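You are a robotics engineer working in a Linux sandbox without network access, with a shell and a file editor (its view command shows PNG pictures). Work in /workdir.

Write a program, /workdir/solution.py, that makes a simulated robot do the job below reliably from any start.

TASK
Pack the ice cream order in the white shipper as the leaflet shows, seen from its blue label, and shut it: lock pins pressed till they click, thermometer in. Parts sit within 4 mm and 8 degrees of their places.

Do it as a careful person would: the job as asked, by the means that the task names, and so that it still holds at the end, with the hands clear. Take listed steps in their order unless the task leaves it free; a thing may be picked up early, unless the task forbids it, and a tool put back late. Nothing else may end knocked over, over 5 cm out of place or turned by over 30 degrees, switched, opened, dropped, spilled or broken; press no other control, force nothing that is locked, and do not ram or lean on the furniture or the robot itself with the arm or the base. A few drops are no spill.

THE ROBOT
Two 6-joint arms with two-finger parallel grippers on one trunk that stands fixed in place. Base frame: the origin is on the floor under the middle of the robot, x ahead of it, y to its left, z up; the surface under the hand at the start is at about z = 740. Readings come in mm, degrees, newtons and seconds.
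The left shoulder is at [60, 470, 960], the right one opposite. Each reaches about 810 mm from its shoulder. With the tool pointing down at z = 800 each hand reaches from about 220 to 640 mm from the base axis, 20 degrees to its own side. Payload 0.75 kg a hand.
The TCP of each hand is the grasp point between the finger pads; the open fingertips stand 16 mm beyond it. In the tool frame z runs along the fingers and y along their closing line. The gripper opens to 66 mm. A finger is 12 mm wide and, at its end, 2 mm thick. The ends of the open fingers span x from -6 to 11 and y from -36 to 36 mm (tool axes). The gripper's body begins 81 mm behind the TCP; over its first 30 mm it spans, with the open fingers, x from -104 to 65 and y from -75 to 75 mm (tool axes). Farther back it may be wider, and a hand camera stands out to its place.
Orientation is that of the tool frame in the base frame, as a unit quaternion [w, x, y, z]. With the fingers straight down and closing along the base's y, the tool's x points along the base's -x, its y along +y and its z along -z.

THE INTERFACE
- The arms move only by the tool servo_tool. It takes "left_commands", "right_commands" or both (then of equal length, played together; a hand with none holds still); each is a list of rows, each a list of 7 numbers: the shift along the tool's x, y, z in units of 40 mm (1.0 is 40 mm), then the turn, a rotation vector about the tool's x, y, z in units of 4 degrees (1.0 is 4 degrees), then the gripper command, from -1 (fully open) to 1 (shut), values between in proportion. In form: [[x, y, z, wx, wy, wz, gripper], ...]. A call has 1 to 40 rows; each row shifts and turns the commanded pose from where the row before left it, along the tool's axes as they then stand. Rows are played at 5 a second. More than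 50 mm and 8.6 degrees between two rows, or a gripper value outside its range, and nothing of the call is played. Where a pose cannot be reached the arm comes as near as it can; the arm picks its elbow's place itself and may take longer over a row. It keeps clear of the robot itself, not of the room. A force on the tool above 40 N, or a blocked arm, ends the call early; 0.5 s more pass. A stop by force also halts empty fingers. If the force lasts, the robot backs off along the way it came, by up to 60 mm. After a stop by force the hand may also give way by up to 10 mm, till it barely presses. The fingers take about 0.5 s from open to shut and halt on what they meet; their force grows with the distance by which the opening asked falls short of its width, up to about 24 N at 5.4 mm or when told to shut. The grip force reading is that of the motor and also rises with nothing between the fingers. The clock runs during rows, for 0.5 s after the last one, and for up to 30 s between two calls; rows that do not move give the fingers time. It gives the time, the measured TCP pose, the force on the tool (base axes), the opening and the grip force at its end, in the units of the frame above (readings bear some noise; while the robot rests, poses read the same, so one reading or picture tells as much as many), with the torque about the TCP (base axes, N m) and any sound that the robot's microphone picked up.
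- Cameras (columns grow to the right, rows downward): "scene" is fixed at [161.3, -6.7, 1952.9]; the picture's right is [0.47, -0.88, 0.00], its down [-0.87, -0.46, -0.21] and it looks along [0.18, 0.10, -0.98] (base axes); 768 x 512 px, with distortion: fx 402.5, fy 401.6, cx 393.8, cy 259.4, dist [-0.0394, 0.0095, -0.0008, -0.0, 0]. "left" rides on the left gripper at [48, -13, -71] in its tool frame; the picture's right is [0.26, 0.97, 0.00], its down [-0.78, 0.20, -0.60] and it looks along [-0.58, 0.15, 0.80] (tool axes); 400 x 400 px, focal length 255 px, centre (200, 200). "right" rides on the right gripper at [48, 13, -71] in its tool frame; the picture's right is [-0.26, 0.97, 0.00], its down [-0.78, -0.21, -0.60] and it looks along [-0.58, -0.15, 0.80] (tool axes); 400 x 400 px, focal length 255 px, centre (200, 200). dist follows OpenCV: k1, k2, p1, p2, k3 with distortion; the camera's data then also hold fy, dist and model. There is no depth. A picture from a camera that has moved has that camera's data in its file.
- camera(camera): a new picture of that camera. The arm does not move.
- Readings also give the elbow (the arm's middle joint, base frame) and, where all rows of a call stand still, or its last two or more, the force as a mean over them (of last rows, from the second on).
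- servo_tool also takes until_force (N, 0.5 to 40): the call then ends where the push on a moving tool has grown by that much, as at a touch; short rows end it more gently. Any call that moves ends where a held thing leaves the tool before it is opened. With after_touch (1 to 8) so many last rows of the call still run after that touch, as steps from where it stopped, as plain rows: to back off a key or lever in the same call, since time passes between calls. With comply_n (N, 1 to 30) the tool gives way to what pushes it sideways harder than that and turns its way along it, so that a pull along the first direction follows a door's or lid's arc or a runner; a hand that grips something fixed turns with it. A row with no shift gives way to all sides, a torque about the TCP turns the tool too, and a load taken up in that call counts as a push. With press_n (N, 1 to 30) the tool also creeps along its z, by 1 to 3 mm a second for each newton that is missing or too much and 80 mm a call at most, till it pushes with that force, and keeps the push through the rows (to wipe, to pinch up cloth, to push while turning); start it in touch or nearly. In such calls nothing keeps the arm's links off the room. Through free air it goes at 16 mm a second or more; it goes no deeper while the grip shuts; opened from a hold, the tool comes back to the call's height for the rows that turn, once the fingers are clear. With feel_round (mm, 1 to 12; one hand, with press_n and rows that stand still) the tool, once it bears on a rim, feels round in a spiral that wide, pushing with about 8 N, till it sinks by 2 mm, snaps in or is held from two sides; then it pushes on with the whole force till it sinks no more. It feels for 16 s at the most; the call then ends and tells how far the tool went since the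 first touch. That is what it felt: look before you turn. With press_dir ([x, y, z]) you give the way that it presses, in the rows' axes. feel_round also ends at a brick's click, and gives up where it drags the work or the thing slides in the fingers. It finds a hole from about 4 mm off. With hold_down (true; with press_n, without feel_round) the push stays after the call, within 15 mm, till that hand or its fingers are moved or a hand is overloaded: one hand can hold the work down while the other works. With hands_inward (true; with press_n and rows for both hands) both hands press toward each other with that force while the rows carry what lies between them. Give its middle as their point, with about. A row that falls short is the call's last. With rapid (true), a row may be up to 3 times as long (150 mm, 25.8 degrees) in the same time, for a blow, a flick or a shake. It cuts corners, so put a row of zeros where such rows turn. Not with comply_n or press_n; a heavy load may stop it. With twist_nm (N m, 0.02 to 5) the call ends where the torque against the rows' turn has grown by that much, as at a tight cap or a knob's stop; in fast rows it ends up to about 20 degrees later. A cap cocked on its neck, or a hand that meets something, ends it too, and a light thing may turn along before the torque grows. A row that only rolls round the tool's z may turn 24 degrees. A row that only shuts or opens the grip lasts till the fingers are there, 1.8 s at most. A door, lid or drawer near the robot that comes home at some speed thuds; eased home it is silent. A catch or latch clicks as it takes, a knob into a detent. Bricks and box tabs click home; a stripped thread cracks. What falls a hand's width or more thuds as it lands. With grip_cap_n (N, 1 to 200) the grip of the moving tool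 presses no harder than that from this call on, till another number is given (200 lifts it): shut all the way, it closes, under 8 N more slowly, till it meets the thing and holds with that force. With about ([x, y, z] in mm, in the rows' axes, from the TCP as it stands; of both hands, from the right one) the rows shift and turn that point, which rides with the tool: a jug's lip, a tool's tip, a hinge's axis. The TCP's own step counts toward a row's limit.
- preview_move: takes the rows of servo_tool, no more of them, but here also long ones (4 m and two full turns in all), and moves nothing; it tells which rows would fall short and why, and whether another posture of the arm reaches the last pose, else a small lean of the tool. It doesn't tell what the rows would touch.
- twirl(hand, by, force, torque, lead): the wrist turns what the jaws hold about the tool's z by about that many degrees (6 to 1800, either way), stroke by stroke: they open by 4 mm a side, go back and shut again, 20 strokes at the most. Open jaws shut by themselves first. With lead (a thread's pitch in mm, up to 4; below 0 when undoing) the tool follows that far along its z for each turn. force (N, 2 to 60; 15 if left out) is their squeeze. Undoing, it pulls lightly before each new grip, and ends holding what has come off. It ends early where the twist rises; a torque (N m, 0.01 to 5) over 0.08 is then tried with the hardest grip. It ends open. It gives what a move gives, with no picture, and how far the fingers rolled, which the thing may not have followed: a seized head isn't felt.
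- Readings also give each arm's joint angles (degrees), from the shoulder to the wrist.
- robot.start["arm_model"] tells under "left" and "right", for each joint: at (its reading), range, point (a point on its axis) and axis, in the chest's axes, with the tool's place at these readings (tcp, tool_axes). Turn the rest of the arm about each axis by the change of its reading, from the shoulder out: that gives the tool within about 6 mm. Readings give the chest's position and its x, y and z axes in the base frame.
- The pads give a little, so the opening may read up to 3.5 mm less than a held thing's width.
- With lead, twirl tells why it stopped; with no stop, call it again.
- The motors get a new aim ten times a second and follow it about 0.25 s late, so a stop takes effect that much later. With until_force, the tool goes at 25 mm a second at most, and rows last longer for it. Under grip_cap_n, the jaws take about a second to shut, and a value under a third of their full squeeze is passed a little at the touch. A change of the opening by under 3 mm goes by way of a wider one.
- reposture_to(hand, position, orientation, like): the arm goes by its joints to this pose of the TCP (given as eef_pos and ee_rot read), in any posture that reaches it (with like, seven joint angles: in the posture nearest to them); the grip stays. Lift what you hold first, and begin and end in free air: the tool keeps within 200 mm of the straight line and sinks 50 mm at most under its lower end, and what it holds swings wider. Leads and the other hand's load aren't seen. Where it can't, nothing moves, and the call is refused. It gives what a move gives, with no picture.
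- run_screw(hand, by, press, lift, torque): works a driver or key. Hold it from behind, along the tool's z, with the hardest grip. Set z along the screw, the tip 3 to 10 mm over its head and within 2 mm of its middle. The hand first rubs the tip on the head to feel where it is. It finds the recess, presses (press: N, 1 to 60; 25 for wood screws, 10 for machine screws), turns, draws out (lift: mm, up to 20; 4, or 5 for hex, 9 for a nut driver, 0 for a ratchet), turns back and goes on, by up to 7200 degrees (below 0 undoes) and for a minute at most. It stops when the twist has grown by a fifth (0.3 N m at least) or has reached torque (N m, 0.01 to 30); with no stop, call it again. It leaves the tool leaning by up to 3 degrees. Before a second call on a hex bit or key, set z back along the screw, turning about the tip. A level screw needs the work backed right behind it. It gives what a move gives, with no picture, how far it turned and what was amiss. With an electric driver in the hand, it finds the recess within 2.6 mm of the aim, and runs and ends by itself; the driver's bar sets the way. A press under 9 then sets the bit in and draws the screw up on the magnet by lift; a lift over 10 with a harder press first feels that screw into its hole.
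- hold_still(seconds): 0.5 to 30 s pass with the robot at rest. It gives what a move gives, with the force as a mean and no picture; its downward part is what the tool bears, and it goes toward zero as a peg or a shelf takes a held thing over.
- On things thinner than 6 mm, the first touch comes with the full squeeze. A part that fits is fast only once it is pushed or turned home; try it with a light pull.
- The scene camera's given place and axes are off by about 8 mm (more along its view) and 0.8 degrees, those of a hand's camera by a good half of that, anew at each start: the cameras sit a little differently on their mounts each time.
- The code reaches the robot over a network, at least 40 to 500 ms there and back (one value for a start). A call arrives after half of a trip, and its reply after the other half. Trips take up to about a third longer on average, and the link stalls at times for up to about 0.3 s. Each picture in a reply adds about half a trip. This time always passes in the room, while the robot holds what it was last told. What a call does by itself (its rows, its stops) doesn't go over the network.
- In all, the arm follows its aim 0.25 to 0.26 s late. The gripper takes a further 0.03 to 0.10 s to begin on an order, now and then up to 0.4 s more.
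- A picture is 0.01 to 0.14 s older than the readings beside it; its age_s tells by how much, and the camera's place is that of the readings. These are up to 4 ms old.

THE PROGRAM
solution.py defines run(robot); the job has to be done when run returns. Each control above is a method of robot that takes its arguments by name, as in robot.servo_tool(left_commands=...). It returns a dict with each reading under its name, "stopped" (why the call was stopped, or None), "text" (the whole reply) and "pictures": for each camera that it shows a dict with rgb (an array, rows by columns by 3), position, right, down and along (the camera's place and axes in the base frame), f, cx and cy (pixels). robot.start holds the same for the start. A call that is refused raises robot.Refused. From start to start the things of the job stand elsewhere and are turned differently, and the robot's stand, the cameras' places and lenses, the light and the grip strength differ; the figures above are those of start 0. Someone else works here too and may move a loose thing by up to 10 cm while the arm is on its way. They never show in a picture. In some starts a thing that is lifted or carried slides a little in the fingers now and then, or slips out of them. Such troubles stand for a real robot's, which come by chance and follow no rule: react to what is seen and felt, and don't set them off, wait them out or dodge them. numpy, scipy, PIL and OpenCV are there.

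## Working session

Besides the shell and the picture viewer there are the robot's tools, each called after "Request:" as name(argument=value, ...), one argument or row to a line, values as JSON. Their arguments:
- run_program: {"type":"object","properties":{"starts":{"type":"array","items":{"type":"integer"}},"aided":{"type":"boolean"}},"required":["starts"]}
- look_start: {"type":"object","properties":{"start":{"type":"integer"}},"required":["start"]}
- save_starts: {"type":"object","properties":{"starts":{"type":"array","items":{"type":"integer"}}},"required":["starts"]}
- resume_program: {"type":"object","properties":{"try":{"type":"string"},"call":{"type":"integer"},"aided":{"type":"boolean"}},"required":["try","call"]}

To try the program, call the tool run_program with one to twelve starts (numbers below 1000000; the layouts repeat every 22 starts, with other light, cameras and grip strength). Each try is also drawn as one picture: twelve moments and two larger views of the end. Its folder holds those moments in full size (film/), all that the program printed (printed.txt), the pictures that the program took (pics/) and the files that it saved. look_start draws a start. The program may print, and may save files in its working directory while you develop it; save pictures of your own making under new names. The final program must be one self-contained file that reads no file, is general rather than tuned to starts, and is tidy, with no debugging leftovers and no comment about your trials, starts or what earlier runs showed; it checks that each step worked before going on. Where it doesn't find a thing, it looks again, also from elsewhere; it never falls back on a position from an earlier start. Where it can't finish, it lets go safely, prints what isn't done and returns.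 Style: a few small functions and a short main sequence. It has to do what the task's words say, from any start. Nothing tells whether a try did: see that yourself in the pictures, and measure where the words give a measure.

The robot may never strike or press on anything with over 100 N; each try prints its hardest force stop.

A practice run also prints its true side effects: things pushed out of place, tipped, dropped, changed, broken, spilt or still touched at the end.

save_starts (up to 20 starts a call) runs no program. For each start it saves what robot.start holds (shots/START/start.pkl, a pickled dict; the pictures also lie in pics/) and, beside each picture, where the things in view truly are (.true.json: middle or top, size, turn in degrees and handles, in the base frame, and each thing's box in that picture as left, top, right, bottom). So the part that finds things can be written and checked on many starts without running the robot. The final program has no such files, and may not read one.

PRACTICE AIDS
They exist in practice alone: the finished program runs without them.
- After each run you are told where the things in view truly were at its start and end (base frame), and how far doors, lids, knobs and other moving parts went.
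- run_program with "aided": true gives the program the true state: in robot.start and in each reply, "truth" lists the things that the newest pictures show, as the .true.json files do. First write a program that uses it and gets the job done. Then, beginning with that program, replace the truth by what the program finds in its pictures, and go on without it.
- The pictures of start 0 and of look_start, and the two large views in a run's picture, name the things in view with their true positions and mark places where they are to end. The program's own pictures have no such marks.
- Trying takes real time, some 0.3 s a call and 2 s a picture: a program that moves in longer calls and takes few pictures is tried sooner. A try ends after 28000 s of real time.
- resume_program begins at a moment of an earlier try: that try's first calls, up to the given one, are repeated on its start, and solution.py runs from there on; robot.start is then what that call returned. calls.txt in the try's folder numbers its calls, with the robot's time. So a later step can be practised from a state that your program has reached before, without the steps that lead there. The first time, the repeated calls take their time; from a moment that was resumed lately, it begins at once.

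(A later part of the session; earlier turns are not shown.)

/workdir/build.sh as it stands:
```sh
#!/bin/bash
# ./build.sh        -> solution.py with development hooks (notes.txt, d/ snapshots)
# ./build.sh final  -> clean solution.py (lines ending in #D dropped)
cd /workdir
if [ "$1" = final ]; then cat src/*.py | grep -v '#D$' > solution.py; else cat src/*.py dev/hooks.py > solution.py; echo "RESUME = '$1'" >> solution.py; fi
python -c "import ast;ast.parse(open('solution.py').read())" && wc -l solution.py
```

```bash
cd /workdir; cat src/e_vision.py
```

```text
# ---------------------------------------------------------------- seeing

COLOURS = {  # hue, leeway of hue, least and most saturation, least and most brightness
    "white": (0, 999, -1, 0.28, 0.42, 2), "dark": (0, 999, -1, 0.3, -1, 0.55),
    "blue": (218, 14, 0.35, 2, 0.1, 2), "ice": (200, 12, 0.3, 2, 0.2, 2),
    "card": (30, 9, 0.45, 2, 0.1, 2), "pink": (340, 17, 0.18, 0.68, 0.25, 2),
    "brown": (16, 9, 0.35, 2, 0.08, 0.75), "green": (100, 30, 0.25, 2, 0.1, 2),
    "red": (0, 9, 0.55, 2, 0.2, 2)}
WAYS = 8  # directions of edges that are told apart
MATCH = 0.55  # the share of its edges that shows a thing to be there
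MISS = 0.35  # a share below this shows it to be gone
FEW = 8  # fewer points than this tell nothing


def within(values, low, high, soft):
    return np.clip(np.minimum(values - low, high - values) / soft + 0.5, 0, 1)


@dataclass
class Tripod:
    """Stands in for a camera that has moved on since its picture."""
    pose: np.ndarray

    def twists(self):
        return 0.0


class View:
    """A picture freed of distortion, with maps of its edges and colours and of what the arms cover."""

    def __init__(self, picture, camera, screens):
        f = picture["f"]
        self.lens = np.array([[f, 0, picture["cx"] - 0.5], [0, picture.get("fy", f), picture["cy"] - 0.5], [0, 0, 1]])
        rgb = np.ascontiguousarray(picture["rgb"], np.float32)
        if "dist" in picture:
            rgb = cv2.undistort(rgb, self.lens, np.array(picture["dist"], float))
        self.image, self.size = cv2.GaussianBlur(rgb, (0, 0), 0.6), np.array(rgb.shape[1::-1])
        self.camera, self.pose, self.shares, self._cues = camera, camera.pose, {}, {}
        covered = np.pad(np.zeros(self.size[::-1] - 2, np.uint8), 1, constant_values=1)
        for shape, pose in screens:
            self.paint(covered, shape, pose)
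        self.clear = cv2.dilate(covered, np.ones((7, 7), np.uint8)) == 0

    def shows(self, thing, least=MATCH):
        """Whether the thing was found where it was believed to be, or None if it is not in view."""
        share = self.shares.get(thing)
        return None if share is None else bool(share >= least)

    def project(self, points):
        seen = carry(inv(self.pose), points) @ self.lens.T
        return seen[..., :2] / np.maximum(seen[..., 2:], 1e-3)

    def paint(self, canvas, shape, pose):
        """Fills the shape's silhouette."""
        for solid in shape.solids:
            corners = carry(inv(self.pose) @ pose, solid.corners)
            front, back = corners[corners[:, Z] >= 3], corners[corners[:, Z] < 3]
            cuts = [a + (b - a) * (a[Z] - 3) / (a[Z] - b[Z]) for a in front for b in back]
            if len(front):
                spots = self.project(carry(self.pose, np.vstack([front, *cuts])))
                cv2.fillConvexPoly(canvas, cv2.convexHull(spots.round().astype(np.int32)), 1)

    def pixels(self, spots):
        u, v = np.moveaxis(np.clip(spots + 0.5, 0, self.size - 1).astype(np.int32), -1, 0)
        return v, u

    def cues(self, reach):
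        """Maps that tell, in per cent, whether an edge of each direction, or each colour, is within reach."""
        if reach not in self._cues:
            if reach < 0:
                cues = np.array([(100 * layer).astype(np.uint8) for layer in (*self._edge_maps(), *self._colour_maps())])
            else:
                disc = cv2.getStructuringElement(cv2.MORPH_ELLIPSE, (2 * reach + 1,) * 2)
                cues = np.array([cv2.GaussianBlur(cv2.dilate(layer, disc), (0, 0), reach / 2 + 0.6)
                                 for layer in self.cues(-1)], np.int8)
                cues[:WAYS] -= (cues[:WAYS].mean(0) * 0.4 + 0.5).astype(np.int8)
            self._cues[reach] = cues * self.clear
        return self._cues[reach]

    def discount(self, parts):
        """Takes out of the cues what the known shapes explain."""
        self._cues = {}
        cues, explained = self.cues(-1), np.zeros((WAYS, *self.clear.shape), np.uint8)
        for shape, pose in parts:
            marks, inside = Marks(self, shape, pose, [], 3000), np.zeros_like(explained[0])
            spots = self.pixels(self.project(carry(pose, marks.points[:marks.count])))
            for turn in (-1, 0, 1):
                explained[((marks.layers[:marks.count] + turn) % WAYS, *spots)] = 1
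            self.paint(inside, shape, pose)
            inside = self.clear & (inside > 0)
            if inside.any():
                tints = cues[WAYS:, inside]
                cues[WAYS:, inside] = tints * (1 - np.median(tints, 1, keepdims=True) / 100)
        for layer, edges in zip(cues, explained):
            layer[cv2.dilate(edges, np.ones((5, 5), np.uint8)) > 0] //= 3

    def _edge_maps(self):
        gx, gy = (cv2.Sobel(self.image, -1, *way) / 8 for way in ((1, 0), (0, 1)))
        xx, xy, yy = (np.einsum("ijk,ijk->ij", a, b) for a, b in ((gx, gx), (gx, gy), (gy, gy)))
        for angle in np.arange(WAYS) * np.pi / WAYS:
            c, s = float(np.cos(angle)), float(np.sin(angle))
            share = (c * c * xx + 2 * c * s * xy + s * s * yy) / (xx + yy + 12)
            yield share * share * share

    def _colour_maps(self):
        hue, saturation, value = cv2.split(cv2.cvtColor(self.image / 255, cv2.COLOR_RGB2HSV))
        for middle, leeway, s0, s1, v0, v1 in COLOURS.values():
            off = abs(hue - middle)
            yield (within(np.minimum(off, 360 - off), -99, leeway, 5)
                   * within(saturation, s0, s1, 0.1) * within(value, v0, v1, 0.1))

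    def rate(self, spots, marks, reach):
        """How well the marks would suit the picture at these spots, or at each set of spots."""
        return self.cues(reach)[(marks.layers, *self.pixels(spots))] @ marks.weights / 100

    def nearest_edges(self, spots, normals, reach):
        """The way along each normal to the likeliest edge, and how distinct that is."""
        steps = np.arange(-reach - 1.5, reach + 1.6, 0.5)
        probes = spots[:, None] + normals[:, None] * steps[:, None]
        aside = normals[:, None, ::-1] * [1.5, -1.5]
        profile = sum(cv2.remap(self.image, (probes + k * aside).astype(np.float32), None, cv2.INTER_LINEAR,
                                borderMode=cv2.BORDER_REPLICATE) for k in (-1, 0, 1)) / 3
        rise = norm(profile[:, 2:] - profile[:, :-2], axis=2)
        before, here, after, steps = rise[:, :-2], rise[:, 1:-1], rise[:, 2:], steps[2:-2]
        merit = ((here > before) & (here >= after) & (here > 3.5)) * np.sqrt(np.minimum(here, 40))
        best = np.arange(len(spots)), (merit * np.exp(-np.square(steps / reach))).argmax(1)
        before, here, after = before[best], here[best], after[best]
        fine = np.clip(0.25 * (before - after) / np.minimum(before - 2 * here + after, -1e-6), -0.5, 0.5)
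        return steps[best[1]] + fine, (merit[best] > 0) * np.minimum(here / 20, 1)


class Marks:
    """Points of a shape that a view should show: first points on edges, then coloured ones."""

    def __init__(self, view, shape, pose, screens=None, most=400):
        eye = carry(inv(pose), view.pose[:3, 3])
        facing = ((eye - shape.points)[:, None] * shape.sides).sum(2) > 0
        edge = np.flatnonzero(np.where(shape.sharp, facing.any(1), facing[:, 0] != facing[:, 1]))
        points = carry(pose, shape.points[edge])
        along = view.project(points + shape.tangents[edge] @ pose[:3, :3].T) - view.project(points)
        need = shape.ranks[edge] / np.minimum(norm(along, axis=1) * shape.lengths[edge] / 3 + 1e-9, 1)
        keep = np.argsort(need)[:(need < 1).sum()]
        keep = keep[self._shown(view, shape, pose, shape.points[edge[keep]], screens)]
        spots, normals, keep = view.project(points[keep]), unit(along[keep])[:, ::-1] * [1, -1], keep[:most]
        self.count, self.normals = len(keep), normals[:most]
        one, other = cKDTree(spots).query_pairs(4.5, output_type="ndarray").T
        rivals = ((abs((normals[one] * normals[other]).sum(1)) > 0.9)
                  & (abs((normals[one] * (spots[one] - spots[other])).sum(1)) > 1))
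        self.crowded = np.isin(np.arange(self.count), np.r_[one[rivals], other[rivals]])
        skin = np.flatnonzero(((unit(eye - shape.skin) * shape.skin_normals).sum(1) > 0.3) & (shape.skin_colours != ""))
        skin = skin[self._shown(view, shape, pose, shape.skin[skin], screens)]
        patches = [skin[shape.skin_colours[skin] == colour][:20] for colour in COLOURS]
        sizes = np.array([len(patch) for patch in patches])
        ways = np.round(np.arctan2(*self.normals.T[::-1]) / np.pi * WAYS).astype(int) % WAYS
        self.points = np.vstack([shape.points[edge[keep]], shape.skin[np.concatenate(patches)]])
        self.layers = np.r_[ways, np.repeat(WAYS + np.arange(len(COLOURS)), sizes)]
        rarity = np.bincount(ways, minlength=WAYS)[ways] ** -0.5
        self.weights = np.r_[rarity / rarity.sum(), 1 / (np.repeat(sizes, sizes) * (sizes > 0).sum())]

    def tint(self, view, pose, undecided):
        """The share of the coloured points that show their colour, unless they are few; white and dark always pass."""
        layers, points = self.layers[self.count:], carry(pose, self.points[self.count:])
        shares = np.where(layers < WAYS + 2, 1, view.cues(-1)[(layers, *view.pixels(view.project(points)))] / 100)
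        return shares.mean() if len(shares) >= FEW else undecided

    @staticmethod
    def _shown(view, shape, pose, points, screens):
        shown = np.ones(len(points), bool)
        if screens is not None:
            shown = view.clear[view.pixels(view.project(carry(pose, points)))]
        for screen, place, margin in [(shape, pose, -0.15 - shape.rounding)] + [(*other, 0.4) for other in screens or ()]:
            if shown.any():
                back = inv(place)
                shown[shown] = ~screen.hides(carry(back, view.pose[:3, 3]), carry(back @ pose, points[shown]), margin)
        return shown


def pixel_slopes(view, points):
    """How the points' pixels move with each entry of a twist."""
    seen = carry(inv(view.pose), points)
    slopes = (np.eye(2, 3) - (seen[:, :2] / seen[:, 2:])[..., None] * [0, 0, 1]) @ view.pose[:3, :3].T
    slopes *= view.lens[0, 0] / seen[:, Z, None, None]
    return np.concatenate([slopes, np.cross(points[:, None], slopes)], 2)


def likeliest_change(view, marks, spots, slopes):
    """Searches, from coarse to fine, the change (in sigmas) that lays the marks on the picture."""
    _, sizes, ways = np.linalg.svd(slopes.reshape(2 * len(spots), -1), full_matrices=False)
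    sizes /= np.sqrt(len(spots))
    if sizes[0] < 0.6:
        return np.zeros(slopes.shape[-1])
    ways, sizes = ways[sizes > 0.2], sizes[sizes > 0.2]
    moves = (slopes @ ways.T).reshape(-1, len(sizes)).T
    reaches = [reach for reach in (5, 2) if sizes[0] > reach] + [0, 0]
    count = int(np.clip(4 * np.prod(np.maximum(1, 5 * sizes / (reaches[0] + 2))), 300, 20000))
    tries = RANDOM.normal(0, 1.3, (count, len(sizes)))
    for reach in reaches:
        scores = view.rate(spots + (tries @ moves).reshape(len(tries), -1, 2), marks, reach)
        best = tries[np.argsort(0.004 * np.square(tries).sum(1) - scores)[:30]]
        jitter = RANDOM.normal(0, np.minimum(0.7, (reach + 1) / 2 / sizes), (20 + 10 * reach, *best.shape))
        tries = np.vstack([best, *(best + jitter)])
    return best[0] @ ways


def fit(view, thing, screens, least):
    """Lays the thing's edges on the picture and, if they and its colour match well enough, learns from that.

    Gives the share of the edges that match, or None if too little of the thing is in view to tell.
    """
    belief, prior = thing.belief, thing.belief.mean

    def assume(mean):
        belief.mean = mean
        view.pose = view.camera.pose
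        return thing.pose

    marks = Marks(view, thing.shape, assume(prior), screens, 120)
    if marks.count < FEW:
        return None
    twists = thing.twists() - view.camera.twists()
    root = belief.root(np.flatnonzero(abs(twists).sum(0) > 1e-6))
    twists = twists @ root
    points = carry(thing.pose, marks.points)
    change = likeliest_change(view, marks, view.project(points), pixel_slopes(view, points) @ twists)
    marks = Marks(view, thing.shape, assume(prior + root @ change), screens)
    share = 0.0
    for reach in (3, 2, 1.5, 1.5) * (marks.count >= FEW):
        points = carry(assume(prior + root @ change), marks.points[:marks.count])
        leeway = 0.7 + 0.3 * view.lens[0, 0] / np.median(norm(points - view.pose[:3, 3], axis=1))
        offsets, distinct = view.nearest_edges(view.project(points), marks.normals, reach * leeway)
        slopes = np.einsum("ij,ijk->ik", marks.normals, pixel_slopes(view, points)) @ twists
        wanted, trust = offsets + slopes @ change, thing.kind.trust * np.where(marks.crowded, 0.15, 1) / leeway ** 2
        for _ in range(4):
            weights = trust * distinct / (1 + np.square((wanted - slopes @ change) * 3 / reach / leeway))
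            sureness = np.eye(len(change)) + slopes.T * weights @ slopes
            change = np.linalg.solve(sureness, slopes.T @ (weights * wanted))
        share = np.mean((abs(wanted - slopes @ change) < leeway) & (distinct > 0)) / (1 - 0.35 * np.mean(distinct == 0))
    share *= min(marks.tint(view, thing.pose, 1) / 0.25, 1)
    if share >= least:
        belief.cov += root @ (inv(sureness) - np.eye(len(change))) @ root.T
        prior = prior + root @ change
    assume(prior)
    return share if share >= least or marks.count >= 2 * FEW else None


def rate_poses(views, shape, poses, reach):
    """How well a shape suits the pictures at each of many similar poses."""
    total, seen = np.zeros(len(poses)), np.zeros(len(poses))
    typical = poses[len(poses) // 2]
    for view in views:
        if view.clear[view.pixels(view.project(carry(poses, shape.middle)))].any():
            marks = Marks(view, shape, typical, most=50 if reach else 120)
            spots = view.project(carry(poses, marks.points))
            total += view.rate(spots, marks, reach) / marks.weights.sum()
            seen += view.clear[view.pixels(spots[:, ::4])].mean(1)
    return total / (seen + 0.5)


def hunt(views, shape, groups, freedom=(1, 1, 0, 0, 0, 1)):
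    """The best few poses, best first, as (rating, pose), refined from groups of similar poses."""
    def best_of(poses, reach):
        ratings = rate_poses(views, shape, poses, reach)
        return ratings.max(), poses[ratings.argmax()]

    def nearby(pose, stride):
        shift, turn = np.split((RANDOM.normal(0, stride, (300, 6)) * freedom).T, 2)
        (roll, pitch, yaw), middle = turn * 50 / shape.radius, at(*carry(pose, shape.middle))
        return at(*shift) @ middle @ about(X, roll) @ about(Y, pitch) @ about(Z, yaw) @ inv(middle) @ pose

    finds = [best_of(poses, 5) for poses in groups if len(poses)]
    for reach, stride, count in ((2, 3 + shape.radius / 25, 40), (2, 3 + shape.radius / 60, 24), (0, 3, 12), (0, 1, 9)):
        finds.sort(key=lambda find: -find[0])
        finds = [best_of(nearby(pose, stride), reach) for _, pose in finds[:count]]
    return sorted(finds, key=lambda find: -find[0])
```

```bash
cd /workdir; sed -n 26,140p src/g_world.py; cat src/i_find.py
```

```text
@dataclass(eq=False)
class Place:
    """Where a thing of a kind may rest, on a host or on the table.

    depth is the length of the way in, entry its stations, and drop the height at which it ends.
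    """
    kind: Kind
    host: Thing
    local: np.ndarray
    depth: float
    entry: tuple = ()
    drop: float = -2.0
    leeway: float = 3.3

    @property
    def pose(self):
        return self.host.pose @ self.local if self.host else self.local

    def misfit(self, pose):
        """How far a thing with this pose is from the place, and by what angle."""
        offset, middle = inv(self.pose) @ pose, self.kind.shape.middle
        cosine = offset[Z, Z] if self.kind.spins == ROUND else min(offset[Z, Z], abs(offset[X, X]))
        return norm(carry(offset, middle) - middle), np.degrees(np.arccos(np.clip(cosine, -1, 1)))

    def holds(self, thing, lenience=1.0):
        distance, angle = self.misfit(thing.pose)
        note("misfit", thing.name, distance, angle)  #D
        return max(distance, angle / 1.8) < self.leeway * lenience


def divider_entry(kind):
    """A divider goes in with one end first; that end is butted against its groove before the other comes down."""
    slant = about(Y, np.degrees(5 / kind.shape.high[X]))
    return at(z=44), at(-2, 0, 35) @ slant, at(-2, 0, 28) @ slant, at(2.5, 0, 28) @ slant, at(2, 0, 18)


# A brick passes the shipper's rim on the inside, then follows the wall down past the inner frame.
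BRICK_ENTRY = at(0, -2, 84), at(0, -2, 57), at(0, 1.3, 21)


def leaflet(shipper, lid):
    """The seats of each of the leaflet's steps. The label is on the shipper's -y side, so -x is its left."""
    return [[Place(LONG, shipper, at(z=18), 40, divider_entry(LONG))],
            [Place(SHORT, shipper, at(33 * s, 0, 18) @ about(Z, 90), 40, divider_entry(SHORT)) for s in BOTH],
            [Place(CUPS[flavour], shipper, at(x, 33.5 * s, 18), 44)
             for flavour, x in (("strawberry", -66.5), ("chocolate", 0), ("pistachio", 66.5)) for s in BOTH],
            [Place(BRICK, shipper, about(Z, yaw) @ at(0, y, 18), 79, BRICK_ENTRY, drop=3)
             for yaw, y in ((0, 88.5), (180, 88.5), (-90, 121.5), (90, 121.5))],
            [Place(LID, shipper, at(z=85), 15)],
            [Place(PIN, shipper, at(169 * s, 0, 70), 27, drop=1, leeway=11) for s in BOTH],
            [Place(THERMOMETER, lid, at(z=11.5), 44.5, drop=1)]]


class World:
    def __init__(self, robot):
        self.robot, self.belief, self.things = robot, Belief(), []
        self.left, self.right = self.arms = [Arm(robot, self.belief, *arm) for arm in (("left", 1), ("right", -1))]
        self.left.other, self.right.other = self.right, self.left
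        picture = robot.start["pictures"]["scene"]
        stand = camera_pose(*(picture[key] for key in ("position", "right", "down", "along")))
        self.scene = Body(self.belief, None, stand, (8, 8, 18, 0.7, 0.7, 0.7))
        self.shipper, self.lid = self.add("shipper", SHIPPER), self.add("lid", LID)
        self.rack, self.tray = self.add("divider rack", RACK), self.add("brick tray", TRAY)
        self.dividers = [self.add("long divider", LONG)] + [self.add("short divider", SHORT) for _ in BOTH]
        self.bricks = [self.add("ice brick", BRICK) for _ in TRAY_SLOTS]
        self.cups = [self.add(flavour + " cup", kind) for flavour, kind in CUPS.items() for _ in BOTH]
        self.pins = [self.add("lock pin", PIN) for _ in BOTH]
        self.thermometer = self.add("thermometer", THERMOMETER)
        self.steps = leaflet(self.shipper, self.lid)
        self.seats = sum(self.steps, [])
        self.room, self.berth, self.reserved = None, None, []
        self.demand = 0.78  # the share of edges that have to match for an arm's errors to count as learnt

    def add(self, name, kind):
        self.things.append(Thing(self.belief, name, kind))
        return self.things[-1]

    def known(self):
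        return [thing for thing in self.things if thing.found and getattr(thing.parent, "found", True)]

    def open_seats(self, among=None):
        return [seat for seat in among or self.seats if all(thing.home is not seat for thing in self.things)]

    def parts(self, *but):
        return [(thing.shape, thing.pose) for thing in self.known() if thing not in but]

    def terrain(self, *but):
        return Terrain(self.parts(self.left.held, self.right.held, *but))

    def picture(self, arm=None, masked=True):
        """A view from an arm's camera, or else from the scene camera."""
        name, camera = (arm.name, arm.camera) if arm else ("scene", self.scene)
        screens = arm.parts()[:2] + arm.other.parts() if arm else self.left.parts() + self.right.parts()
        return View(self.robot.camera(camera=name)["pictures"][name], camera, screens * masked)

    def look(self, arm=None):
        """Takes a picture and fits all that it shows, the most telling things first."""
        view = self.picture(arm)
        counts = {thing: Marks(view, thing.shape, thing.pose, self.parts(thing)).count for thing in self.known()}
        for thing in sorted(counts, key=lambda thing: (thing.parent in self.arms, -counts[thing])):
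            if counts[thing] >= FEW:
                covered = thing is self.shipper and self.lid.parent
                view.shares[thing] = fit(view, thing, self.parts(thing), 0.85 if covered else MATCH)
        if self.lid.parent is self.shipper and view.shows(self.lid):
            view.shares[self.shipper] = view.shares[self.lid]
        for thing in view.shares:
            thing.misses = 0 if view.shows(thing) else thing.misses + (view.shows(thing, MISS) is False)
        seen(self, view)  #D
        return view


# ---------------------------------------------------------------- finding things

AREA = (np.array([210.0, -720.0]), np.array([810.0, 880.0]))


def laden(world, thing):
    """The shape of a thing together with all that rides on it."""
    load = [Solid(*np.split(carry(part.local, solid.corners), 2), solid.colour)
            for part in world.things if part.parent is thing for solid in part.shape.solids]
    return Shape(thing.shape.solids + load) if load else thing.shape


def resting_poses(terrain, stance, yaws, area, tile, stride):
    """Groups of poses, tile by tile and yaw by yaw, in which a thing may rest in an area."""
    steps = grid(*[np.arange(0, tile, stride)] * 2)
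    for corner in grid(*(np.arange(low, high, tile) for low, high in zip(*area))):
        spots = corner + steps
        heights = terrain.height(spots[:, None] + grid([-3, 3], [-3, 3])).min(1)
        for yaw in yaws:
            yield at(*spots.T, heights) @ about(Z, yaw) @ stance


def yaws_for(kind, stance, step):
    """The yaws that make a difference to a thing in a stance."""
    return np.arange(0, 360 / len(kind.spins) if abs(stance[Z, Z]) > 0.9 else 360, step)


def fittings(world, kind):
    """The poses in which a thing would sit in a socket or a seat."""
    return ([world.rack.pose @ socket for socket in kind.sockets]
            + [seat.pose for seat in world.open_seats() if seat.kind is kind and world.room])


def oddness(world, thing, pose):
    """How far a thing with this pose would hover, or stick in the table or in other things, unless it is in a hole."""
    def gap(shape, place):
        return min(shape.distance(carry(inv(place) @ pose, thing.shape.points)).min(),
                   thing.shape.distance(carry(inv(pose) @ place, shape.points)).min())

    height = carry(pose, thing.shape.corners)[:, Z].min() - TABLE
    if pose[Z, Z] > 0.9 and any(norm((fitting - pose)[:2, 3]) < 10 for fitting in fittings(world, thing.kind)):
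        return -height
    return abs(min(height, *itertools.starmap(gap, world.parts(thing))))


def haunts(world, kind, area):
    """For each stance, the groups of poses in which a thing may be in an area."""
    terrain, extras = world.terrain(), [pose[None] for pose in fittings(world, kind)]
    for stance in kind.stances:
        yaws = yaws_for(kind, stance, 24 if kind.shape.radius < 50 else 10)
        yield [*resting_poses(terrain, stance, yaws, area, 210, 10), *extras]
        extras = []


def tumbles(thing, pose):
    """Groups of poses, turn by turn, in which a thing that fell may lie askew near a pose."""
    shape, is_round = thing.shape, thing.kind.spins == ROUND
    spots = carry(pose, shape.middle) + grid(range(-3, 4), range(-3, 4), range(-3, 7)) * (9 + shape.radius / 40)
    for base in [pose] if is_round else [pose, thing.pose]:
        for way, tilt, yaw in RANDOM.uniform(-1, 1, (250, 3)) * [90, 50, 180 if is_round else 15]:
            turn = about(Z, way) @ about(X, tilt) @ about(Z, yaw - way) @ at(*-carry(base, shape.middle)) @ base
            yield at(*spots[spots[:, Z] + carry(turn, shape.corners)[:, Z].min() > TABLE - 10].T) @ turn


def polish(world, thing, rating, pose, views):
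    """Fits a rough pose to earlier views; gives a better rating and the better pose."""
    belief, screens = world.belief, world.parts(thing)
    before = belief.mean.copy(), belief.cov.copy(), thing.base, thing.parent
    for view in views:
        view.camera = Tripod(view.pose)
    for size in (6, 3):
        thing.put(pose)
        thing.doubt(size * np.repeat([1, 50 / thing.shape.radius], 3), at(*thing.middle))
        for view in views:
            fit(view, thing, screens, 0.4)
            thing.doubt([1, 1, 1, 0, 0, 0], np.eye(4))
        pose = thing.pose
    shares = [share for view in views if (share := fit(view, thing, screens, 2)) is not None]
    belief.mean, belief.cov, thing.base, thing.parent = before
    return (rating + sum(shares) / (len(shares) + 0.3)) / 2 - max(oddness(world, thing, pose) - 3, 0) / 60, pose


def apart(world, thing, finds):
    """The finds whose place is taken neither by another thing nor by an earlier find."""
    taken = world.parts()
    for rating, pose in finds:
        if all(shape.distance(carry(inv(place) @ pose, thing.shape.bulk)) > 1.5 for shape, place in taken):
            taken.append((thing.shape, pose))
            yield rating, pose


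def fallen_near(world, thing, views, finds):
    """Polished finds, upright or askew, near the best of some rough ones."""
    for find in finds[:3 // len(thing.kind.stances)]:
        askew = hunt(views, thing.shape, tumbles(thing, find[1]), np.ones(6))
        for rating, pose in [find] + [other for other in askew if oddness(world, thing, other[1]) < 16][:4]:
            yield polish(world, thing, rating, pose, views)


def sift(thing, finds):
    """The finds, best first, without those that are much the same as a better one."""
    kept = []
    for rating, pose in sorted(finds, key=lambda find: -find[0]):
        if all(max(Place(thing.kind, None, other, 0).misfit(pose)) > 15 for _, other in kept):
            kept.append((rating, pose))
    return kept


def candidates(world, thing, views, area):
    """Likely poses of a lost thing in an area, best first, with their ratings."""
    finds = []
    for view in views:
        view.discount(world.parts())
    for groups in haunts(world, thing.kind, area):
        rough = list(apart(world, thing, hunt(views, laden(world, thing), groups)))
        if thing.kind.tips and world.room and area is not AREA:
            rough = list(fallen_near(world, thing, views, rough))
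        finds = sift(thing, finds + rough)
        if finds and finds[0][0] > 0.35 and area is AREA:
            break
    note("candidates", thing.name, *[(round(float(r), 2), carry(p, thing.shape.middle).round(), round(float(np.degrees(np.arccos(np.clip(p[2, 2], -1, 1)))))) for r, p in finds[:3]], [getattr(v, "number", 0) for v in views][:4])  #D
    return finds


def headed(pose, heading):
    """The pose, turned about if its x runs against the heading."""
    return pose @ about(Z, 180) if pose[:3, X] @ heading < 0 else pose


def examine(world, thing, pose):
    """Looks closely whether a thing has about this pose, twice if it is easily mistaken; gives the views."""
    if len(thing.kind.spins) == 1:
        pose = headed(pose, thing.pose[:3, X])
    tricky = thing.kind in PEGS or pose[Z, Z] < 0.9 or bool(world.room and thing.kind.tips)
    thing.put(pose)
    thing.loosen(6, 5, thing.kind.tips)
    thing.doubt([0, 0, 4 * tricky, 0, 0, 0], np.eye(4))
    thing.found, sights, views = True, [], []

    def sameness(lines, joints):
        return aslant(lines, joints) + sum(8 * np.exp(-3 * norm(lines - sight, axis=1)) for sight in sights)

    for least in (0.62, 0.62) if tricky else (MATCH,):
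        if thing.found:
            views.append(inspect(world, thing.middle, 150 + thing.shape.radius, sameness))
            sights.append(unit(thing.middle - views[-1].pose[:3, 3]))
            thing.found = bool(views[-1].shows(thing, least))
    if thing.kind in PEGS and oddness(world, thing, thing.pose) > 14:
        thing.found = False
    return views


def find(world, thing, views, area):
    """Examines the likeliest places of a thing, and what lies around them, till one proves right."""
    last, earlier = thing.pose, [] if area is AREA else views
    for _, pose in candidates(world, thing, views, area)[:3]:
        fresh, spot = examine(world, thing, pose), thing.middle[:2]
        if not thing.found:
            for rating, nearby in candidates(world, thing, earlier + fresh, (spot - 210, spot + 200))[:1]:
                if rating > 0.3:
                    examine(world, thing, nearby)
        if thing.found:
            return
    thing.put(last)


def find_again(world, thing):
    """Searches for a thing in its last place, then near that, then all over the table."""
    last = np.r_[np.clip(thing.middle[:2], *AREA), TABLE]
    fall = max(world.terrain(thing).gap(carry(thing.pose, thing.shape.corners), 0), 0)
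    views = examine(world, thing, at(z=-fall) @ thing.pose) if thing.middle[Z] > TABLE else []
    if views and not thing.found:
        views += [inspect(world, last, 380), inspect(world, last, 380, aslant)]
        find(world, thing, views, (last[:2] - 210, last[:2] + 200))
    for dislike in (from_above, aslant):
        if not thing.found:
            views = [inspect(world, point, 400, dislike) for point in grid([350, 550], range(-400, 700, 250), [TABLE])]
            for arm in world.arms:
                (step_back if arm.held else park)(world, arm)
            find(world, thing, [world.look()] + views, AREA)
    if not thing.found:
        raise Trouble(f"the {thing.name} is not to be found")


def find_furniture(world, view):
    """Finds the shipper, the lid and the two trays, with what stands in their slots."""
    for thing, load, slots in ((world.lid, [], []), (world.shipper, [], []),
                               (world.rack, world.dividers, RACK_SLOTS), (world.tray, world.bricks, TRAY_SLOTS)):
        for part, slot in zip(load, slots):
            part.put(thing.pose @ slot, thing)
            part.loosen(1.5, 0.5)
            part.found = True
        thing.shape = laden(world, thing)
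        groups = resting_poses(Terrain([]), np.eye(4), range(0, 360 if load else 180, 12), AREA, 315, 15)
        thing.put(headed(hunt([view], thing.shape, groups)[0][1], thing.heading))
        thing.loosen(25, 3)
        thing.found = (fit(view, thing, [], 0.3) or 0) >= 0.3
        thing.shape = thing.kind.shape
        note("furniture", thing.name, thing.found, to_step(thing.pose))  #D


def fit_fingers(world, arm):
    """Learns how a hand's camera sits on its mount from where it sees the fingers."""
    fingers, view = Thing(world.belief, "fingers", Kind(fingers_shape(arm.width))), world.picture(arm, masked=False)
    fingers.put(arm.pose, arm)

    def share(ahead, least=2.0):
        belief.mean = prior + ties * (ahead - prior[depth])
        return fit(view, fingers, [], least) or 0

    belief, depth = world.belief, arm.camera.slot.start + Z
    prior, ties = belief.mean, belief.cov[depth] / belief.cov[depth, depth]
    fitted = share(max(range(-24, 25, 6), key=share), 0.92) >= 0.92
    belief.mean = belief.mean if fitted else prior
    note("fingers", fitted, world.belief.mean[arm.camera.slot])  #D
    return fitted


def calibrate(world, arm, points):
    """Learns the errors of an arm and its camera from views of the points in varied postures."""
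    views, postures, fitted = [], [], False

    def sameness(sights, joints):
        return from_above(sights, joints) / 2 + sum(
            3 * np.exp(-norm((joints - other)[:, 3:] / [25, 25, 70], axis=1)) for other in postures)

    for point in points:
        _, pose = viewpoint(world, arm, point, 380, sameness)
        if pose is not None:
            travel(world, arm, pose)
            fitted = fitted or fit_fingers(world, arm)
            views.append(world.look(arm))
            postures.append(arm.joints)
    note("offset", world.belief.mean[arm.offset], np.sqrt(np.diag(world.belief.cov))[arm.offset], world.belief.mean[arm.camera.slot])  #D
    return views


def check_rack(world, views):
    """Makes sure, by close views, that the rack's two ends have not been mistaken for each other."""
    rack = world.rack
    same, turned = (polish(world, rack, 0, pose, views)[0] for pose in rack.pose @ about(Z, [0, 180]))
    note("rack", same, turned)  #D
    if turned > same:
        rack.heading = -rack.pose[:3, X]
        raise Trouble("the divider rack stands the other way round")


def check_views(world, *series):
    """Makes sure that each series of views matches well on the whole, and each large part in some view."""
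    views = sum(series, [])
    typical = [np.median([0] + [share for view in own for share in view.shares.values() if share]) for own in series]
    best = [max((view.shares.get(thing) or 0 for view in views), default=0)
            for thing in (world.shipper, world.lid, *world.dividers, *world.bricks)]
    if min(typical + best) < world.demand:
        world.demand -= 0.06
        raise Trouble("the first pictures do not agree")


def label_odds(world, turn):
    """How blue the label's place is with the shipper's frame turned so; undecided if it cannot be seen."""
    def dislike(sights, joints):
        return 6 * norm(sights - unit(pose[:3, :3] @ [0, 1, -1]), axis=1) + 20 * (sights @ pose[:3, Y] < 0.2)

    pose = world.shipper.pose @ turn
    view = inspect(world, carry(pose, LABEL.middle), 280, dislike)
    pose = world.shipper.pose @ turn
    if unit(carry(pose, LABEL.middle) - view.pose[:3, 3]) @ pose[:3, Y] < 0.15:
        return 0.25
    return Marks(view, LABEL, pose, world.parts()).tint(view, pose, 0.25)


def find_label(world):
    """Turns the shipper's frame so that the blue label is on its -y side."""
    shipper = world.shipper
    near, far = sorted(about(Z, [0, 180]), key=lambda turn: -(shipper.pose @ turn)[:2, Y].sum())
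    odds = label_odds(world, near)
    note("label", odds)  #D
    if odds < 0.5:
        odds -= label_odds(world, far)
        note("label", odds)  #D
    if abs(odds) < 0.15:
        raise Trouble("the shipper's label is not to be seen")
    shipper.put(shipper.pose @ (near if odds > 0 else far))
    shipper.loosen(3, 1)


def survey(world):
    """Finds everything, and learns the arms' errors on the way."""
    world.belief.forget()
    for thing in world.things:
        thing.found = False
    for arm in world.arms:
        arm.take_command()
        park(world, arm)
    scene = world.picture()
    find_furniture(world, scene)
    shipper, rack, tray = world.shipper.middle, world.rack.pose, world.tray.pose
    left = calibrate(world, world.left, [shipper, world.lid.middle, shipper,
                                         *carry(rack, [(130, 0, 0), (-50, 0, 0), (-230, 0, 0)])])
    check_rack(world, left[-3:])
    step_back(world, world.left)
    right = calibrate(world, world.right, carry(tray, [(50, 100, 40), (50, 0, 40), (0, 200, 40), (-100, 80, 0),
                                                       (-100, -150, 0), (100, -200, 0)]))
    check_views(world, left, right)
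    scene.pose = world.scene.pose
    for thing in world.things:
        if not thing.found:
            find(world, thing, [scene] + left[-3:] + right[-3:], AREA)
    find_label(world)
    corners = np.vstack([carry(thing.pose, thing.shape.corners) for thing in world.things[:4]])[:, :2]
    world.room = corners.min(0), np.array([BACK, corners[:, Y].max()])
```

```bash
cd /workdir; ./build.sh 2>&1 | head -20; cp -r src old/src_034; df -h /workdir | tail -1; du -sh runs
```

```text
2291 solution.py
/dev/vda        252G   19G   63G  23% /
17G	runs
```

Request:
run_program(
  starts=[107,108,113,114,101,102,104,109,111],
  aided=true,
)

```text
start 107: the program ran to its end; ended at 2130 s after 1044 calls; force stops 0; side effects: none; picture: runs/034_start107/film.png
truly, at the start (base frame, mm): insulated shipper middle [585.0, 208.0, 788.0], turned -92.0 degrees; shipper lid middle [512.0, 571.0, 768.0], turned -179.0 degrees; slim ice brick middle [599.0, -40.0, 789.0], turned 0.0 degrees; slim ice brick middle [599.0, -90.0, 789.0], turned 0.0 degrees; slim ice brick middle [599.0, -140.0, 789.0], turned 0.0 degrees; slim ice brick middle [599.0, -190.0, 789.0], turned 0.0 degrees; strawberry ice cream cup middle [381.0, -133.0, 774.0], turned 42.0 degrees; strawberry ice cream cup middle [469.0, -190.0, 774.0], turned -115.0 degrees; chocolate ice cream cup middle [346.0, -276.0, 766.0], turned 120.0 degrees; chocolate ice cream cup middle [469.0, -40.0, 774.0], turned -90.0 degrees; pistachio ice cream cup middle [391.0, -40.0, 774.0], turned -40.0 degrees; pistachio ice cream cup middle [465.0, -331.0, 766.0], turned 140.0 degrees; long card divider middle [406.0, 240.0, 768.0], turned -90.0 degrees; short card divider middle [364.0, 318.0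, 768.0], turned -90.0 degrees; short card divider middle [364.0, 162.0, 768.0], turned -90.0 degrees; dial thermometer middle [327.0, 361.0, 768.0], turned 93.0 degrees
truly, at the end (base frame, mm): insulated shipper middle [570.0, 263.0, 788.0], turned -86.0 degrees; shipper lid middle [570.0, 263.0, 853.0], turned 94.0 degrees; dial thermometer middle [569.0, 262.0, 865.0], turned -36.0 degrees; lock pin middle [581.0, 94.0, 834.0], turned 41.0 degrees; lock pin middle [558.0, 431.0, 834.0], turned 89.0 degrees; teal t-shirt middle [511.0, -519.0, 784.0], its own corners (two of the hem, then the upper outer ends) [[523.0, -588.0, 741.0], [519.0, -378.0, 749.0], [573.0, -465.0, 741.0], [562.0, -504.0, 741.0]], the middle of its top edge [584.0, -449.0, 741.0], 14% lying open; narrow tray middle [386.0, 220.0, 767.0], turned -90.0 degrees
The order is packed and shut.

start 108: the program ran to its end; ended at 1926 s after 1013 calls; force stops 0; side effects: none; picture: runs/034_start108/film.png
truly, at the start (base frame, mm): insulated shipper middle [679.0, 175.0, 788.0], turned -9.0 degrees; shipper lid middle [527.0, 635.0, 768.0], turned 161.0 degrees; slim ice brick middle [599.0, -40.0, 789.0], turned 0.0 degrees; slim ice brick middle [599.0, -90.0, 789.0], turned 0.0 degrees; slim ice brick middle [599.0, -140.0, 789.0], turned 0.0 degrees; slim ice brick middle [599.0, -190.0, 789.0], turned 0.0 degrees; strawberry ice cream cup middle [515.0, -303.0, 766.0], turned 171.0 degrees; strawberry ice cream cup middle [396.0, -337.0, 766.0], turned -97.0 degrees; chocolate ice cream cup middle [317.0, -225.0, 766.0], turned -48.0 degrees; chocolate ice cream cup middle [469.0, -40.0, 774.0], turned -90.0 degrees; pistachio ice cream cup middle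 [601.0, -317.0, 766.0], turned -111.0 degrees; pistachio ice cream cup middle [389.0, -94.0, 774.0], turned -48.0 degrees; long card divider middle [406.0, 240.0, 768.0], turned -90.0 degrees; short card divider middle [364.0, 318.0, 768.0], turned -90.0 degrees; short card divider middle [364.0, 162.0, 768.0], turned -90.0 degrees; dial thermometer middle [313.0, 299.0, 759.0], turned -170.0 degrees
truly, at the end (base frame, mm): insulated shipper middle [571.0, 306.0, 788.0], turned -81.0 degrees; shipper lid middle [571.0, 305.0, 853.0], turned 99.0 degrees; dial thermometer middle [571.0, 305.0, 865.0], turned -33.0 degrees; lock pin middle [545.0, 473.0, 833.0], turned -143.0 degrees; lock pin middle [596.0, 139.0, 834.0], turned -106.0 degrees; teal t-shirt middle [511.0, -519.0, 784.0], its own corners (two of the hem, then the upper outer ends) [[523.0, -588.0, 741.0], [519.0, -378.0, 749.0], [572.0, -465.0, 741.0], [562.0, -504.0, 741.0]], the middle of its top edge [584.0, -449.0, 741.0], 14% lying open; narrow tray middle [386.0, 218.0, 767.0], turned -89.0 degrees
Mishap: the divider rack stands the other way round.
The order is packed and shut.

start 113: the program ran to its end; ended at 2182 s after 1089 calls; force stops 0; side effects: none; picture: runs/034_start113/film.png
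truly, at the start (base frame, mm): insulated shipper middle [636.0, 161.0, 788.0], turned -1.0 degrees; shipper lid middle [469.0, 544.0, 768.0], turned 9.0 degrees; slim ice brick middle [549.0, -90.0, 789.0], turned 0.0 degrees; slim ice brick middle [549.0, -140.0, 789.0], turned 0.0 degrees; slim ice brick middle [549.0, -190.0, 789.0], turned 0.0 degrees; slim ice brick middle [549.0, -240.0, 789.0], turned 0.0 degrees; strawberry ice cream cup middle [341.0, -165.0, 774.0], turned -90.0 degrees; strawberry ice cream cup middle [419.0, -240.0, 774.0], turned -115.0 degrees; chocolate ice cream cup middle [501.0, -333.0, 766.0], turned 81.0 degrees; chocolate ice cream cup middle [458.0, -14.0, 766.0], turned -5.0 degrees; pistachio ice cream cup middle [341.0, -90.0, 774.0], turned -40.0 degrees; pistachio ice cream cup middle [419.0, -165.0, 774.0], turned -65.0 degrees; long card divider middle [356.0, 190.0, 768.0], turned -90.0 degrees; short card divider middle [314.0, 268.0, 768.0], turned -90.0 degrees; short card divider middle [314.0, 112.0, 768.0], turned -90.0 degrees; dial thermometer middle [359.0, 322.0, 778.0], turned -90.0 degrees
truly, at the end (base frame, mm): insulated shipper middle [517.0, 236.0, 788.0], turned -87.0 degrees; shipper lid middle [517.0, 237.0, 853.0], turned -86.0 degrees; dial thermometer middle [517.0, 237.0, 865.0], turned -133.0 degrees; lock pin middle [507.0, 405.0, 833.0], turned -17.0 degrees; lock pin middle [527.0, 68.0, 833.0], turned 13.0 degrees; teal t-shirt middle [461.0, -569.0, 784.0], its own corners (two of the hem, then the upper outer ends) [[473.0, -638.0, 741.0], [469.0, -428.0, 749.0], [522.0, -515.0, 741.0], [512.0, -554.0, 741.0]], the middle of its top edge [534.0, -499.0, 741.0], 14% lying open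; narrow tray middle [332.0, 170.0, 767.0], turned -90.0 degrees; frozen goods tray middle [466.0, -165.0, 751.0], turned -90.0 degrees
Mishap: the divider rack stands the other way round.
Mishap: the first pictures do not agree.
The order is packed and shut.

start 114: the program ran to its end; ended at 1984 s after 984 calls; force stops 0; side effects: none; picture: runs/034_start114/film.png
truly, at the start (base frame, mm): insulated shipper middle [700.0, 170.0, 788.0], turned 172.0 degrees; shipper lid middle [506.0, 587.0, 768.0], turned 0.0 degrees; slim ice brick middle [599.0, -40.0, 789.0], turned 0.0 degrees; slim ice brick middle [599.0, -90.0, 789.0], turned 0.0 degrees; slim ice brick middle [599.0, -140.0, 789.0], turned 0.0 degrees; slim ice brick middle [599.0, -190.0, 789.0], turned 0.0 degrees; strawberry ice cream cup middle [391.0, -115.0, 774.0], turned -90.0 degrees; strawberry ice cream cup middle [625.0, -317.0, 766.0], turned 143.0 degrees; chocolate ice cream cup middle [490.0, -321.0, 766.0], turned -71.0 degrees; chocolate ice cream cup middle [355.0, -295.0, 766.0], turned 24.0 degrees; pistachio ice cream cup middle [391.0, -40.0, 774.0], turned -40.0 degrees; pistachio ice cream cup middle [472.0, -170.0, 774.0], turned -118.0 degrees; long card divider middle [406.0, 240.0, 768.0], turned -90.0 degrees; short card divider middle [364.0, 318.0, 768.0], turned -90.0 degrees; short card divider middle [364.0, 162.0, 768.0], turned -90.0 degrees; dial thermometer middle [551.0, 331.0, 769.0], turned -19.0 degrees
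truly, at the end (base frame, mm): insulated shipper middle [573.0, 277.0, 788.0], turned 98.0 degrees; shipper lid middle [573.0, 277.0, 853.0], turned -82.0 degrees; dial thermometer middle [573.0, 277.0, 865.0], turned 147.0 degrees; lock pin middle [550.0, 445.0, 834.0], turned 93.0 degrees; lock pin middle [595.0, 110.0, 833.0], turned -35.0 degrees; teal t-shirt middle [511.0, -519.0, 784.0], its own corners (two of the hem, then the upper outer ends) [[523.0, -588.0, 741.0], [519.0, -378.0, 749.0], [573.0, -465.0, 741.0], [562.0, -504.0, 741.0]], the middle of its top edge [584.0, -449.0, 741.0], 14% lying open; narrow tray middle [384.0, 220.0, 767.0], turned -90.0 degrees
The order is packed and shut.

start 101: the program ran to its end; ended at 1876 s after 916 calls; force stops 0; side effects: none; picture: runs/034_start101/film.png
truly, at the start (base frame, mm): insulated shipper middle [535.0, 262.0, 788.0], turned -93.0 degrees; shipper lid middle [477.0, 649.0, 768.0], turned 7.0 degrees; slim ice brick middle [549.0, 10.0, 789.0], turned 0.0 degrees; slim ice brick middle [549.0, -40.0, 789.0], turned 0.0 degrees; slim ice brick middle [549.0, -90.0, 789.0], turned 0.0 degrees; slim ice brick middle [549.0, -140.0, 789.0], turned 0.0 degrees; strawberry ice cream cup middle [277.0, -203.0, 766.0], turned 94.0 degrees; strawberry ice cream cup middle [596.0, -259.0, 766.0], turned 38.0 degrees; chocolate ice cream cup middle [455.0, -214.0, 766.0], turned 16.0 degrees; chocolate ice cream cup middle [419.0, 10.0, 774.0], turned -90.0 degrees; pistachio ice cream cup middle [341.0, 10.0, 774.0], turned -40.0 degrees; pistachio ice cream cup middle [424.0, -103.0, 774.0], turned -62.0 degrees; long card divider middle [356.0, 290.0, 768.0], turned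 -90.0 degrees; short card divider middle [314.0, 368.0, 768.0], turned -90.0 degrees; short card divider middle [314.0, 212.0, 768.0], turned -90.0 degrees; dial thermometer middle [359.0, 422.0, 778.0], turned -90.0 degrees
truly, at the end (base frame, mm): insulated shipper middle [519.0, 320.0, 788.0], turned -85.0 degrees; shipper lid middle [519.0, 321.0, 853.0], turned -85.0 degrees; dial thermometer middle [520.0, 320.0, 865.0], turned -118.0 degrees; lock pin middle [534.0, 151.0, 833.0], turned 125.0 degrees; lock pin middle [504.0, 488.0, 834.0], turned -71.0 degrees; teal t-shirt middle [461.0, -469.0, 784.0], its own corners (two of the hem, then the upper outer ends) [[473.0, -538.0, 741.0], [469.0, -328.0, 749.0], [522.0, -415.0, 741.0], [512.0, -454.0, 741.0]], the middle of its top edge [534.0, -399.0, 741.0], 13% lying open; narrow tray middle [331.0, 270.0, 767.0], turned -89.0 degrees
The order is packed and shut.

start 102: the program ran to its end; ended at 1875 s after 985 calls; force stops 0; side effects: none; picture: runs/034_start102/film.png
truly, at the start (base frame, mm): insulated shipper middle [610.0, 225.0, 788.0], turned -93.0 degrees; shipper lid middle [475.0, 631.0, 768.0], turned 89.0 degrees; slim ice brick middle [597.0, -31.0, 789.0], turned 1.0 degrees; slim ice brick middle [598.0, -81.0, 789.0], turned 1.0 degrees; slim ice brick middle [599.0, -131.0, 789.0], turned 1.0 degrees; slim ice brick middle [600.0, -181.0, 789.0], turned 1.0 degrees; strawberry ice cream cup middle [317.0, -155.0, 766.0], turned -18.0 degrees; strawberry ice cream cup middle [468.0, -338.0, 766.0], turned -130.0 degrees; chocolate ice cream cup middle [361.0, -301.0, 766.0], turned -90.0 degrees; chocolate ice cream cup middle [683.0, -318.0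, 766.0], turned -157.0 degrees; pistachio ice cream cup middle [389.0, -36.0, 774.0], turned -39.0 degrees; pistachio ice cream cup middle [469.0, -109.0, 774.0], turned -64.0 degrees; long card divider middle [406.0, 240.0, 768.0], turned -90.0 degrees; short card divider middle [364.0, 318.0, 768.0], turned -90.0 degrees; short card divider middle [364.0, 162.0, 768.0], turned -90.0 degrees; dial thermometer middle [331.0, 343.0, 759.0], turned -98.0 degrees
truly, at the end (base frame, mm): insulated shipper middle [568.0, 287.0, 788.0], turned -84.0 degrees; shipper lid middle [569.0, 288.0, 853.0], turned -84.0 degrees; dial thermometer middle [569.0, 287.0, 865.0], turned -5.0 degrees; lock pin middle [552.0, 456.0, 834.0], turned -56.0 degrees; lock pin middle [585.0, 119.0, 834.0], turned 154.0 degrees; teal t-shirt middle [511.0, -519.0, 784.0], its own corners (two of the hem, then the upper outer ends) [[523.0, -588.0, 741.0], [519.0, -378.0, 749.0], [572.0, -465.0, 741.0], [562.0, -504.0, 741.0]], the middle of its top edge [584.0, -449.0, 741.0], 14% lying open; narrow tray middle [384.0, 219.0, 767.0], turned -90.0 degrees
The order is packed and shut.

start 104: the program ran to its end; ended at 2430 s after 1199 calls; force stops 0; side effects: none; picture: runs/034_start104/film.png
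truly, at the start (base frame, mm): insulated shipper middle [531.0, 62.0, 788.0], turned -94.0 degrees; shipper lid middle [498.0, 476.0, 768.0], turned -83.0 degrees; slim ice brick middle [549.0, -190.0, 789.0], turned 0.0 degrees; slim ice brick middle [549.0, -240.0, 789.0], turned 0.0 degrees; slim ice brick middle [549.0, -290.0, 789.0], turned 0.0 degrees; slim ice brick middle [549.0, -340.0, 789.0], turned 0.0 degrees; strawberry ice cream cup middle [341.0, -265.0, 774.0], turned -90.0 degrees; strawberry ice cream cup middle [428.0, -452.0, 766.0], turned 123.0 degrees; chocolate ice cream cup middle [520.0, -427.0, 766.0], turned -70.0 degrees; chocolate ice cream cup middle [419.0, -190.0, 774.0], turned -90.0 degrees; pistachio ice cream cup middle [341.0, -190.0, 774.0], turned -40.0 degrees; pistachio ice cream cup middle [322.0, -463.0, 766.0], turned -97.0 degrees; long card divider middle [356.0, 90.0, 768.0], turned -90.0 degrees; short card divider middle [314.0, 168.0, 768.0], turned -90.0 degrees; short card divider middle [314.0, 12.0, 768.0], turned -90.0 degrees; dial thermometer middle [259.0, 119.0, 769.0], turned -170.0 degrees
truly, at the end (base frame, mm): insulated shipper middle [522.0, 93.0, 788.0], turned -83.0 degrees; shipper lid middle [521.0, 93.0, 853.0], turned -83.0 degrees; dial thermometer middle [522.0, 93.0, 865.0], turned 6.0 degrees; lock pin middle [542.0, -75.0, 833.0], turned -175.0 degrees; lock pin middle [501.0, 260.0, 834.0], turned 81.0 degrees; teal t-shirt middle [461.0, -669.0, 784.0], its own corners (two of the hem, then the upper outer ends) [[473.0, -738.0, 741.0], [469.0, -528.0, 749.0], [522.0, -615.0, 741.0], [512.0, -654.0, 741.0]], the middle of its top edge [534.0, -599.0, 741.0], 14% lying open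; frozen goods tray middle [466.0, -265.0, 751.0], turned -90.0 degrees; narrow tray middle [333.0, 74.0, 767.0], turned -90.0 degrees
Mishap: the left arm did not get there (stopped in row 12 (left hand): the held thing left the tool; the commanded pose is now the measured one).
Mishap: the left arm did not get there (stopped in row 12 (left hand): the held thing left the tool; the commanded pose is now the measured one).
The order is packed and shut.

start 109: the program ran to its end; ended at 2022 s after 995 calls; force stops 0; side effects: none; picture: runs/034_start109/film.png
truly, at the start (base frame, mm): insulated shipper middle [531.0, 170.0, 788.0], turned -90.0 degrees; shipper lid middle [477.0, 580.0, 768.0], turned -144.0 degrees; slim ice brick middle [557.0, -85.0, 789.0], turned -1.0 degrees; slim ice brick middle [556.0, -135.0, 789.0], turned -1.0 degrees; slim ice brick middle [556.0, -185.0, 789.0], turned -1.0 degrees; slim ice brick middle [555.0, -235.0, 789.0], turned -1.0 degrees; strawberry ice cream cup middle [586.0, -332.0, 766.0], turned -8.0 degrees; strawberry ice cream cup middle [326.0, -344.0, 766.0], turned 19.0 degrees; chocolate ice cream cup middle [347.0, -232.0, 774.0], turned -66.0 degrees; chocolate ice cream cup middle [492.0, -368.0, 766.0], turned 7.0 degrees; pistachio ice cream cup middle [349.0, -82.0, 774.0], turned -41.0 degrees; pistachio ice cream cup middle [426.0, -158.0, 774.0], turned -66.0 degrees; long card divider middle [356.0, 190.0, 768.0], turned -90.0 degrees; short card divider middle [314.0, 268.0, 768.0], turned -90.0 degrees; short card divider middle [314.0, 112.0, 768.0], turned -90.0 degrees; dial thermometer middle [359.0, 322.0, 778.0], turned -90.0 degrees
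truly, at the end (base frame, mm): insulated shipper middle [519.0, 251.0, 788.0], turned -86.0 degrees; shipper lid middle [519.0, 251.0, 853.0], turned 94.0 degrees; dial thermometer middle [518.0, 251.0, 865.0], turned -147.0 degrees; lock pin middle [531.0, 82.0, 833.0], turned 177.0 degrees; lock pin middle [506.0, 419.0, 833.0], turned 44.0 degrees; teal t-shirt middle [462.0, -569.0, 784.0], its own corners (two of the hem, then the upper outer ends) [[473.0, -638.0, 741.0], [469.0, -428.0, 749.0], [523.0, -515.0, 741.0], [512.0, -554.0, 741.0]], the middle of its top edge [534.0, -499.0, 741.0], 14% lying open; narrow tray middle [335.0, 172.0, 767.0], turned -90.0 degrees; frozen goods tray middle [473.0, -159.0, 751.0], turned -91.0 degrees
Mishap: the chocolate cup has moved.
The order is packed and shut.

start 111: the program ran to its end; ended at 2287 s after 1117 calls; force stops 0; side effects: none; picture: runs/034_start111/film.png
truly, at the start (base frame, mm): insulated shipper middle [669.0, 174.0, 788.0], turned 0.0 degrees; shipper lid middle [477.0, 559.0, 768.0], turned 171.0 degrees; slim ice brick middle [599.0, -40.0, 789.0], turned 0.0 degrees; slim ice brick middle [599.0, -90.0, 789.0], turned 0.0 degrees; slim ice brick middle [599.0, -140.0, 789.0], turned 0.0 degrees; slim ice brick middle [599.0, -190.0, 789.0], turned 0.0 degrees; strawberry ice cream cup middle [373.0, -178.0, 774.0], turned -26.0 degrees; strawberry ice cream cup middle [462.0, -146.0, 774.0], turned -175.0 degrees; chocolate ice cream cup middle [561.0, -291.0, 766.0], turned -83.0 degrees; chocolate ice cream cup middle [469.0, -40.0, 774.0], turned -90.0 degrees; pistachio ice cream cup middle [391.0, -40.0, 774.0], turned -40.0 degrees; pistachio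 ice cream cup middle [472.0, -315.0, 766.0], turned -87.0 degrees; long card divider middle [406.0, 240.0, 768.0], turned -90.0 degrees; short card divider middle [364.0, 318.0, 768.0], turned -90.0 degrees; short card divider middle [364.0, 162.0, 768.0], turned -90.0 degrees; dial thermometer middle [331.0, 297.0, 760.0], turned -90.0 degrees
truly, at the end (base frame, mm): insulated shipper middle [575.0, 212.0, 788.0], turned -83.0 degrees; shipper lid middle [576.0, 212.0, 853.0], turned 97.0 degrees; dial thermometer middle [576.0, 212.0, 865.0], turned 110.0 degrees; lock pin middle [554.0, 380.0, 834.0], turned -72.0 degrees; lock pin middle [597.0, 45.0, 834.0], turned 61.0 degrees; teal t-shirt middle [511.0, -519.0, 784.0], its own corners (two of the hem, then the upper outer ends) [[523.0, -588.0, 741.0], [519.0, -378.0, 749.0], [572.0, -465.0, 741.0], [562.0, -504.0, 741.0]], the middle of its top edge [584.0, -449.0, 741.0], 14% lying open; narrow tray middle [386.0, 219.0, 767.0], turned -90.0 degrees
Mishap: the left arm did not get there (stopped in row 7 (left hand): the held thing left the tool; the commanded pose is now the measured one).
Mishap: the right arm did not get there (stopped in row 7 (right hand): the held thing left the tool; the commanded pose is now the measured one).
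Mishap: the left arm did not get there (stopped in row 7 (left hand): the held thing left the tool; the commanded pose is now the measured one).
The order is packed and shut.
```

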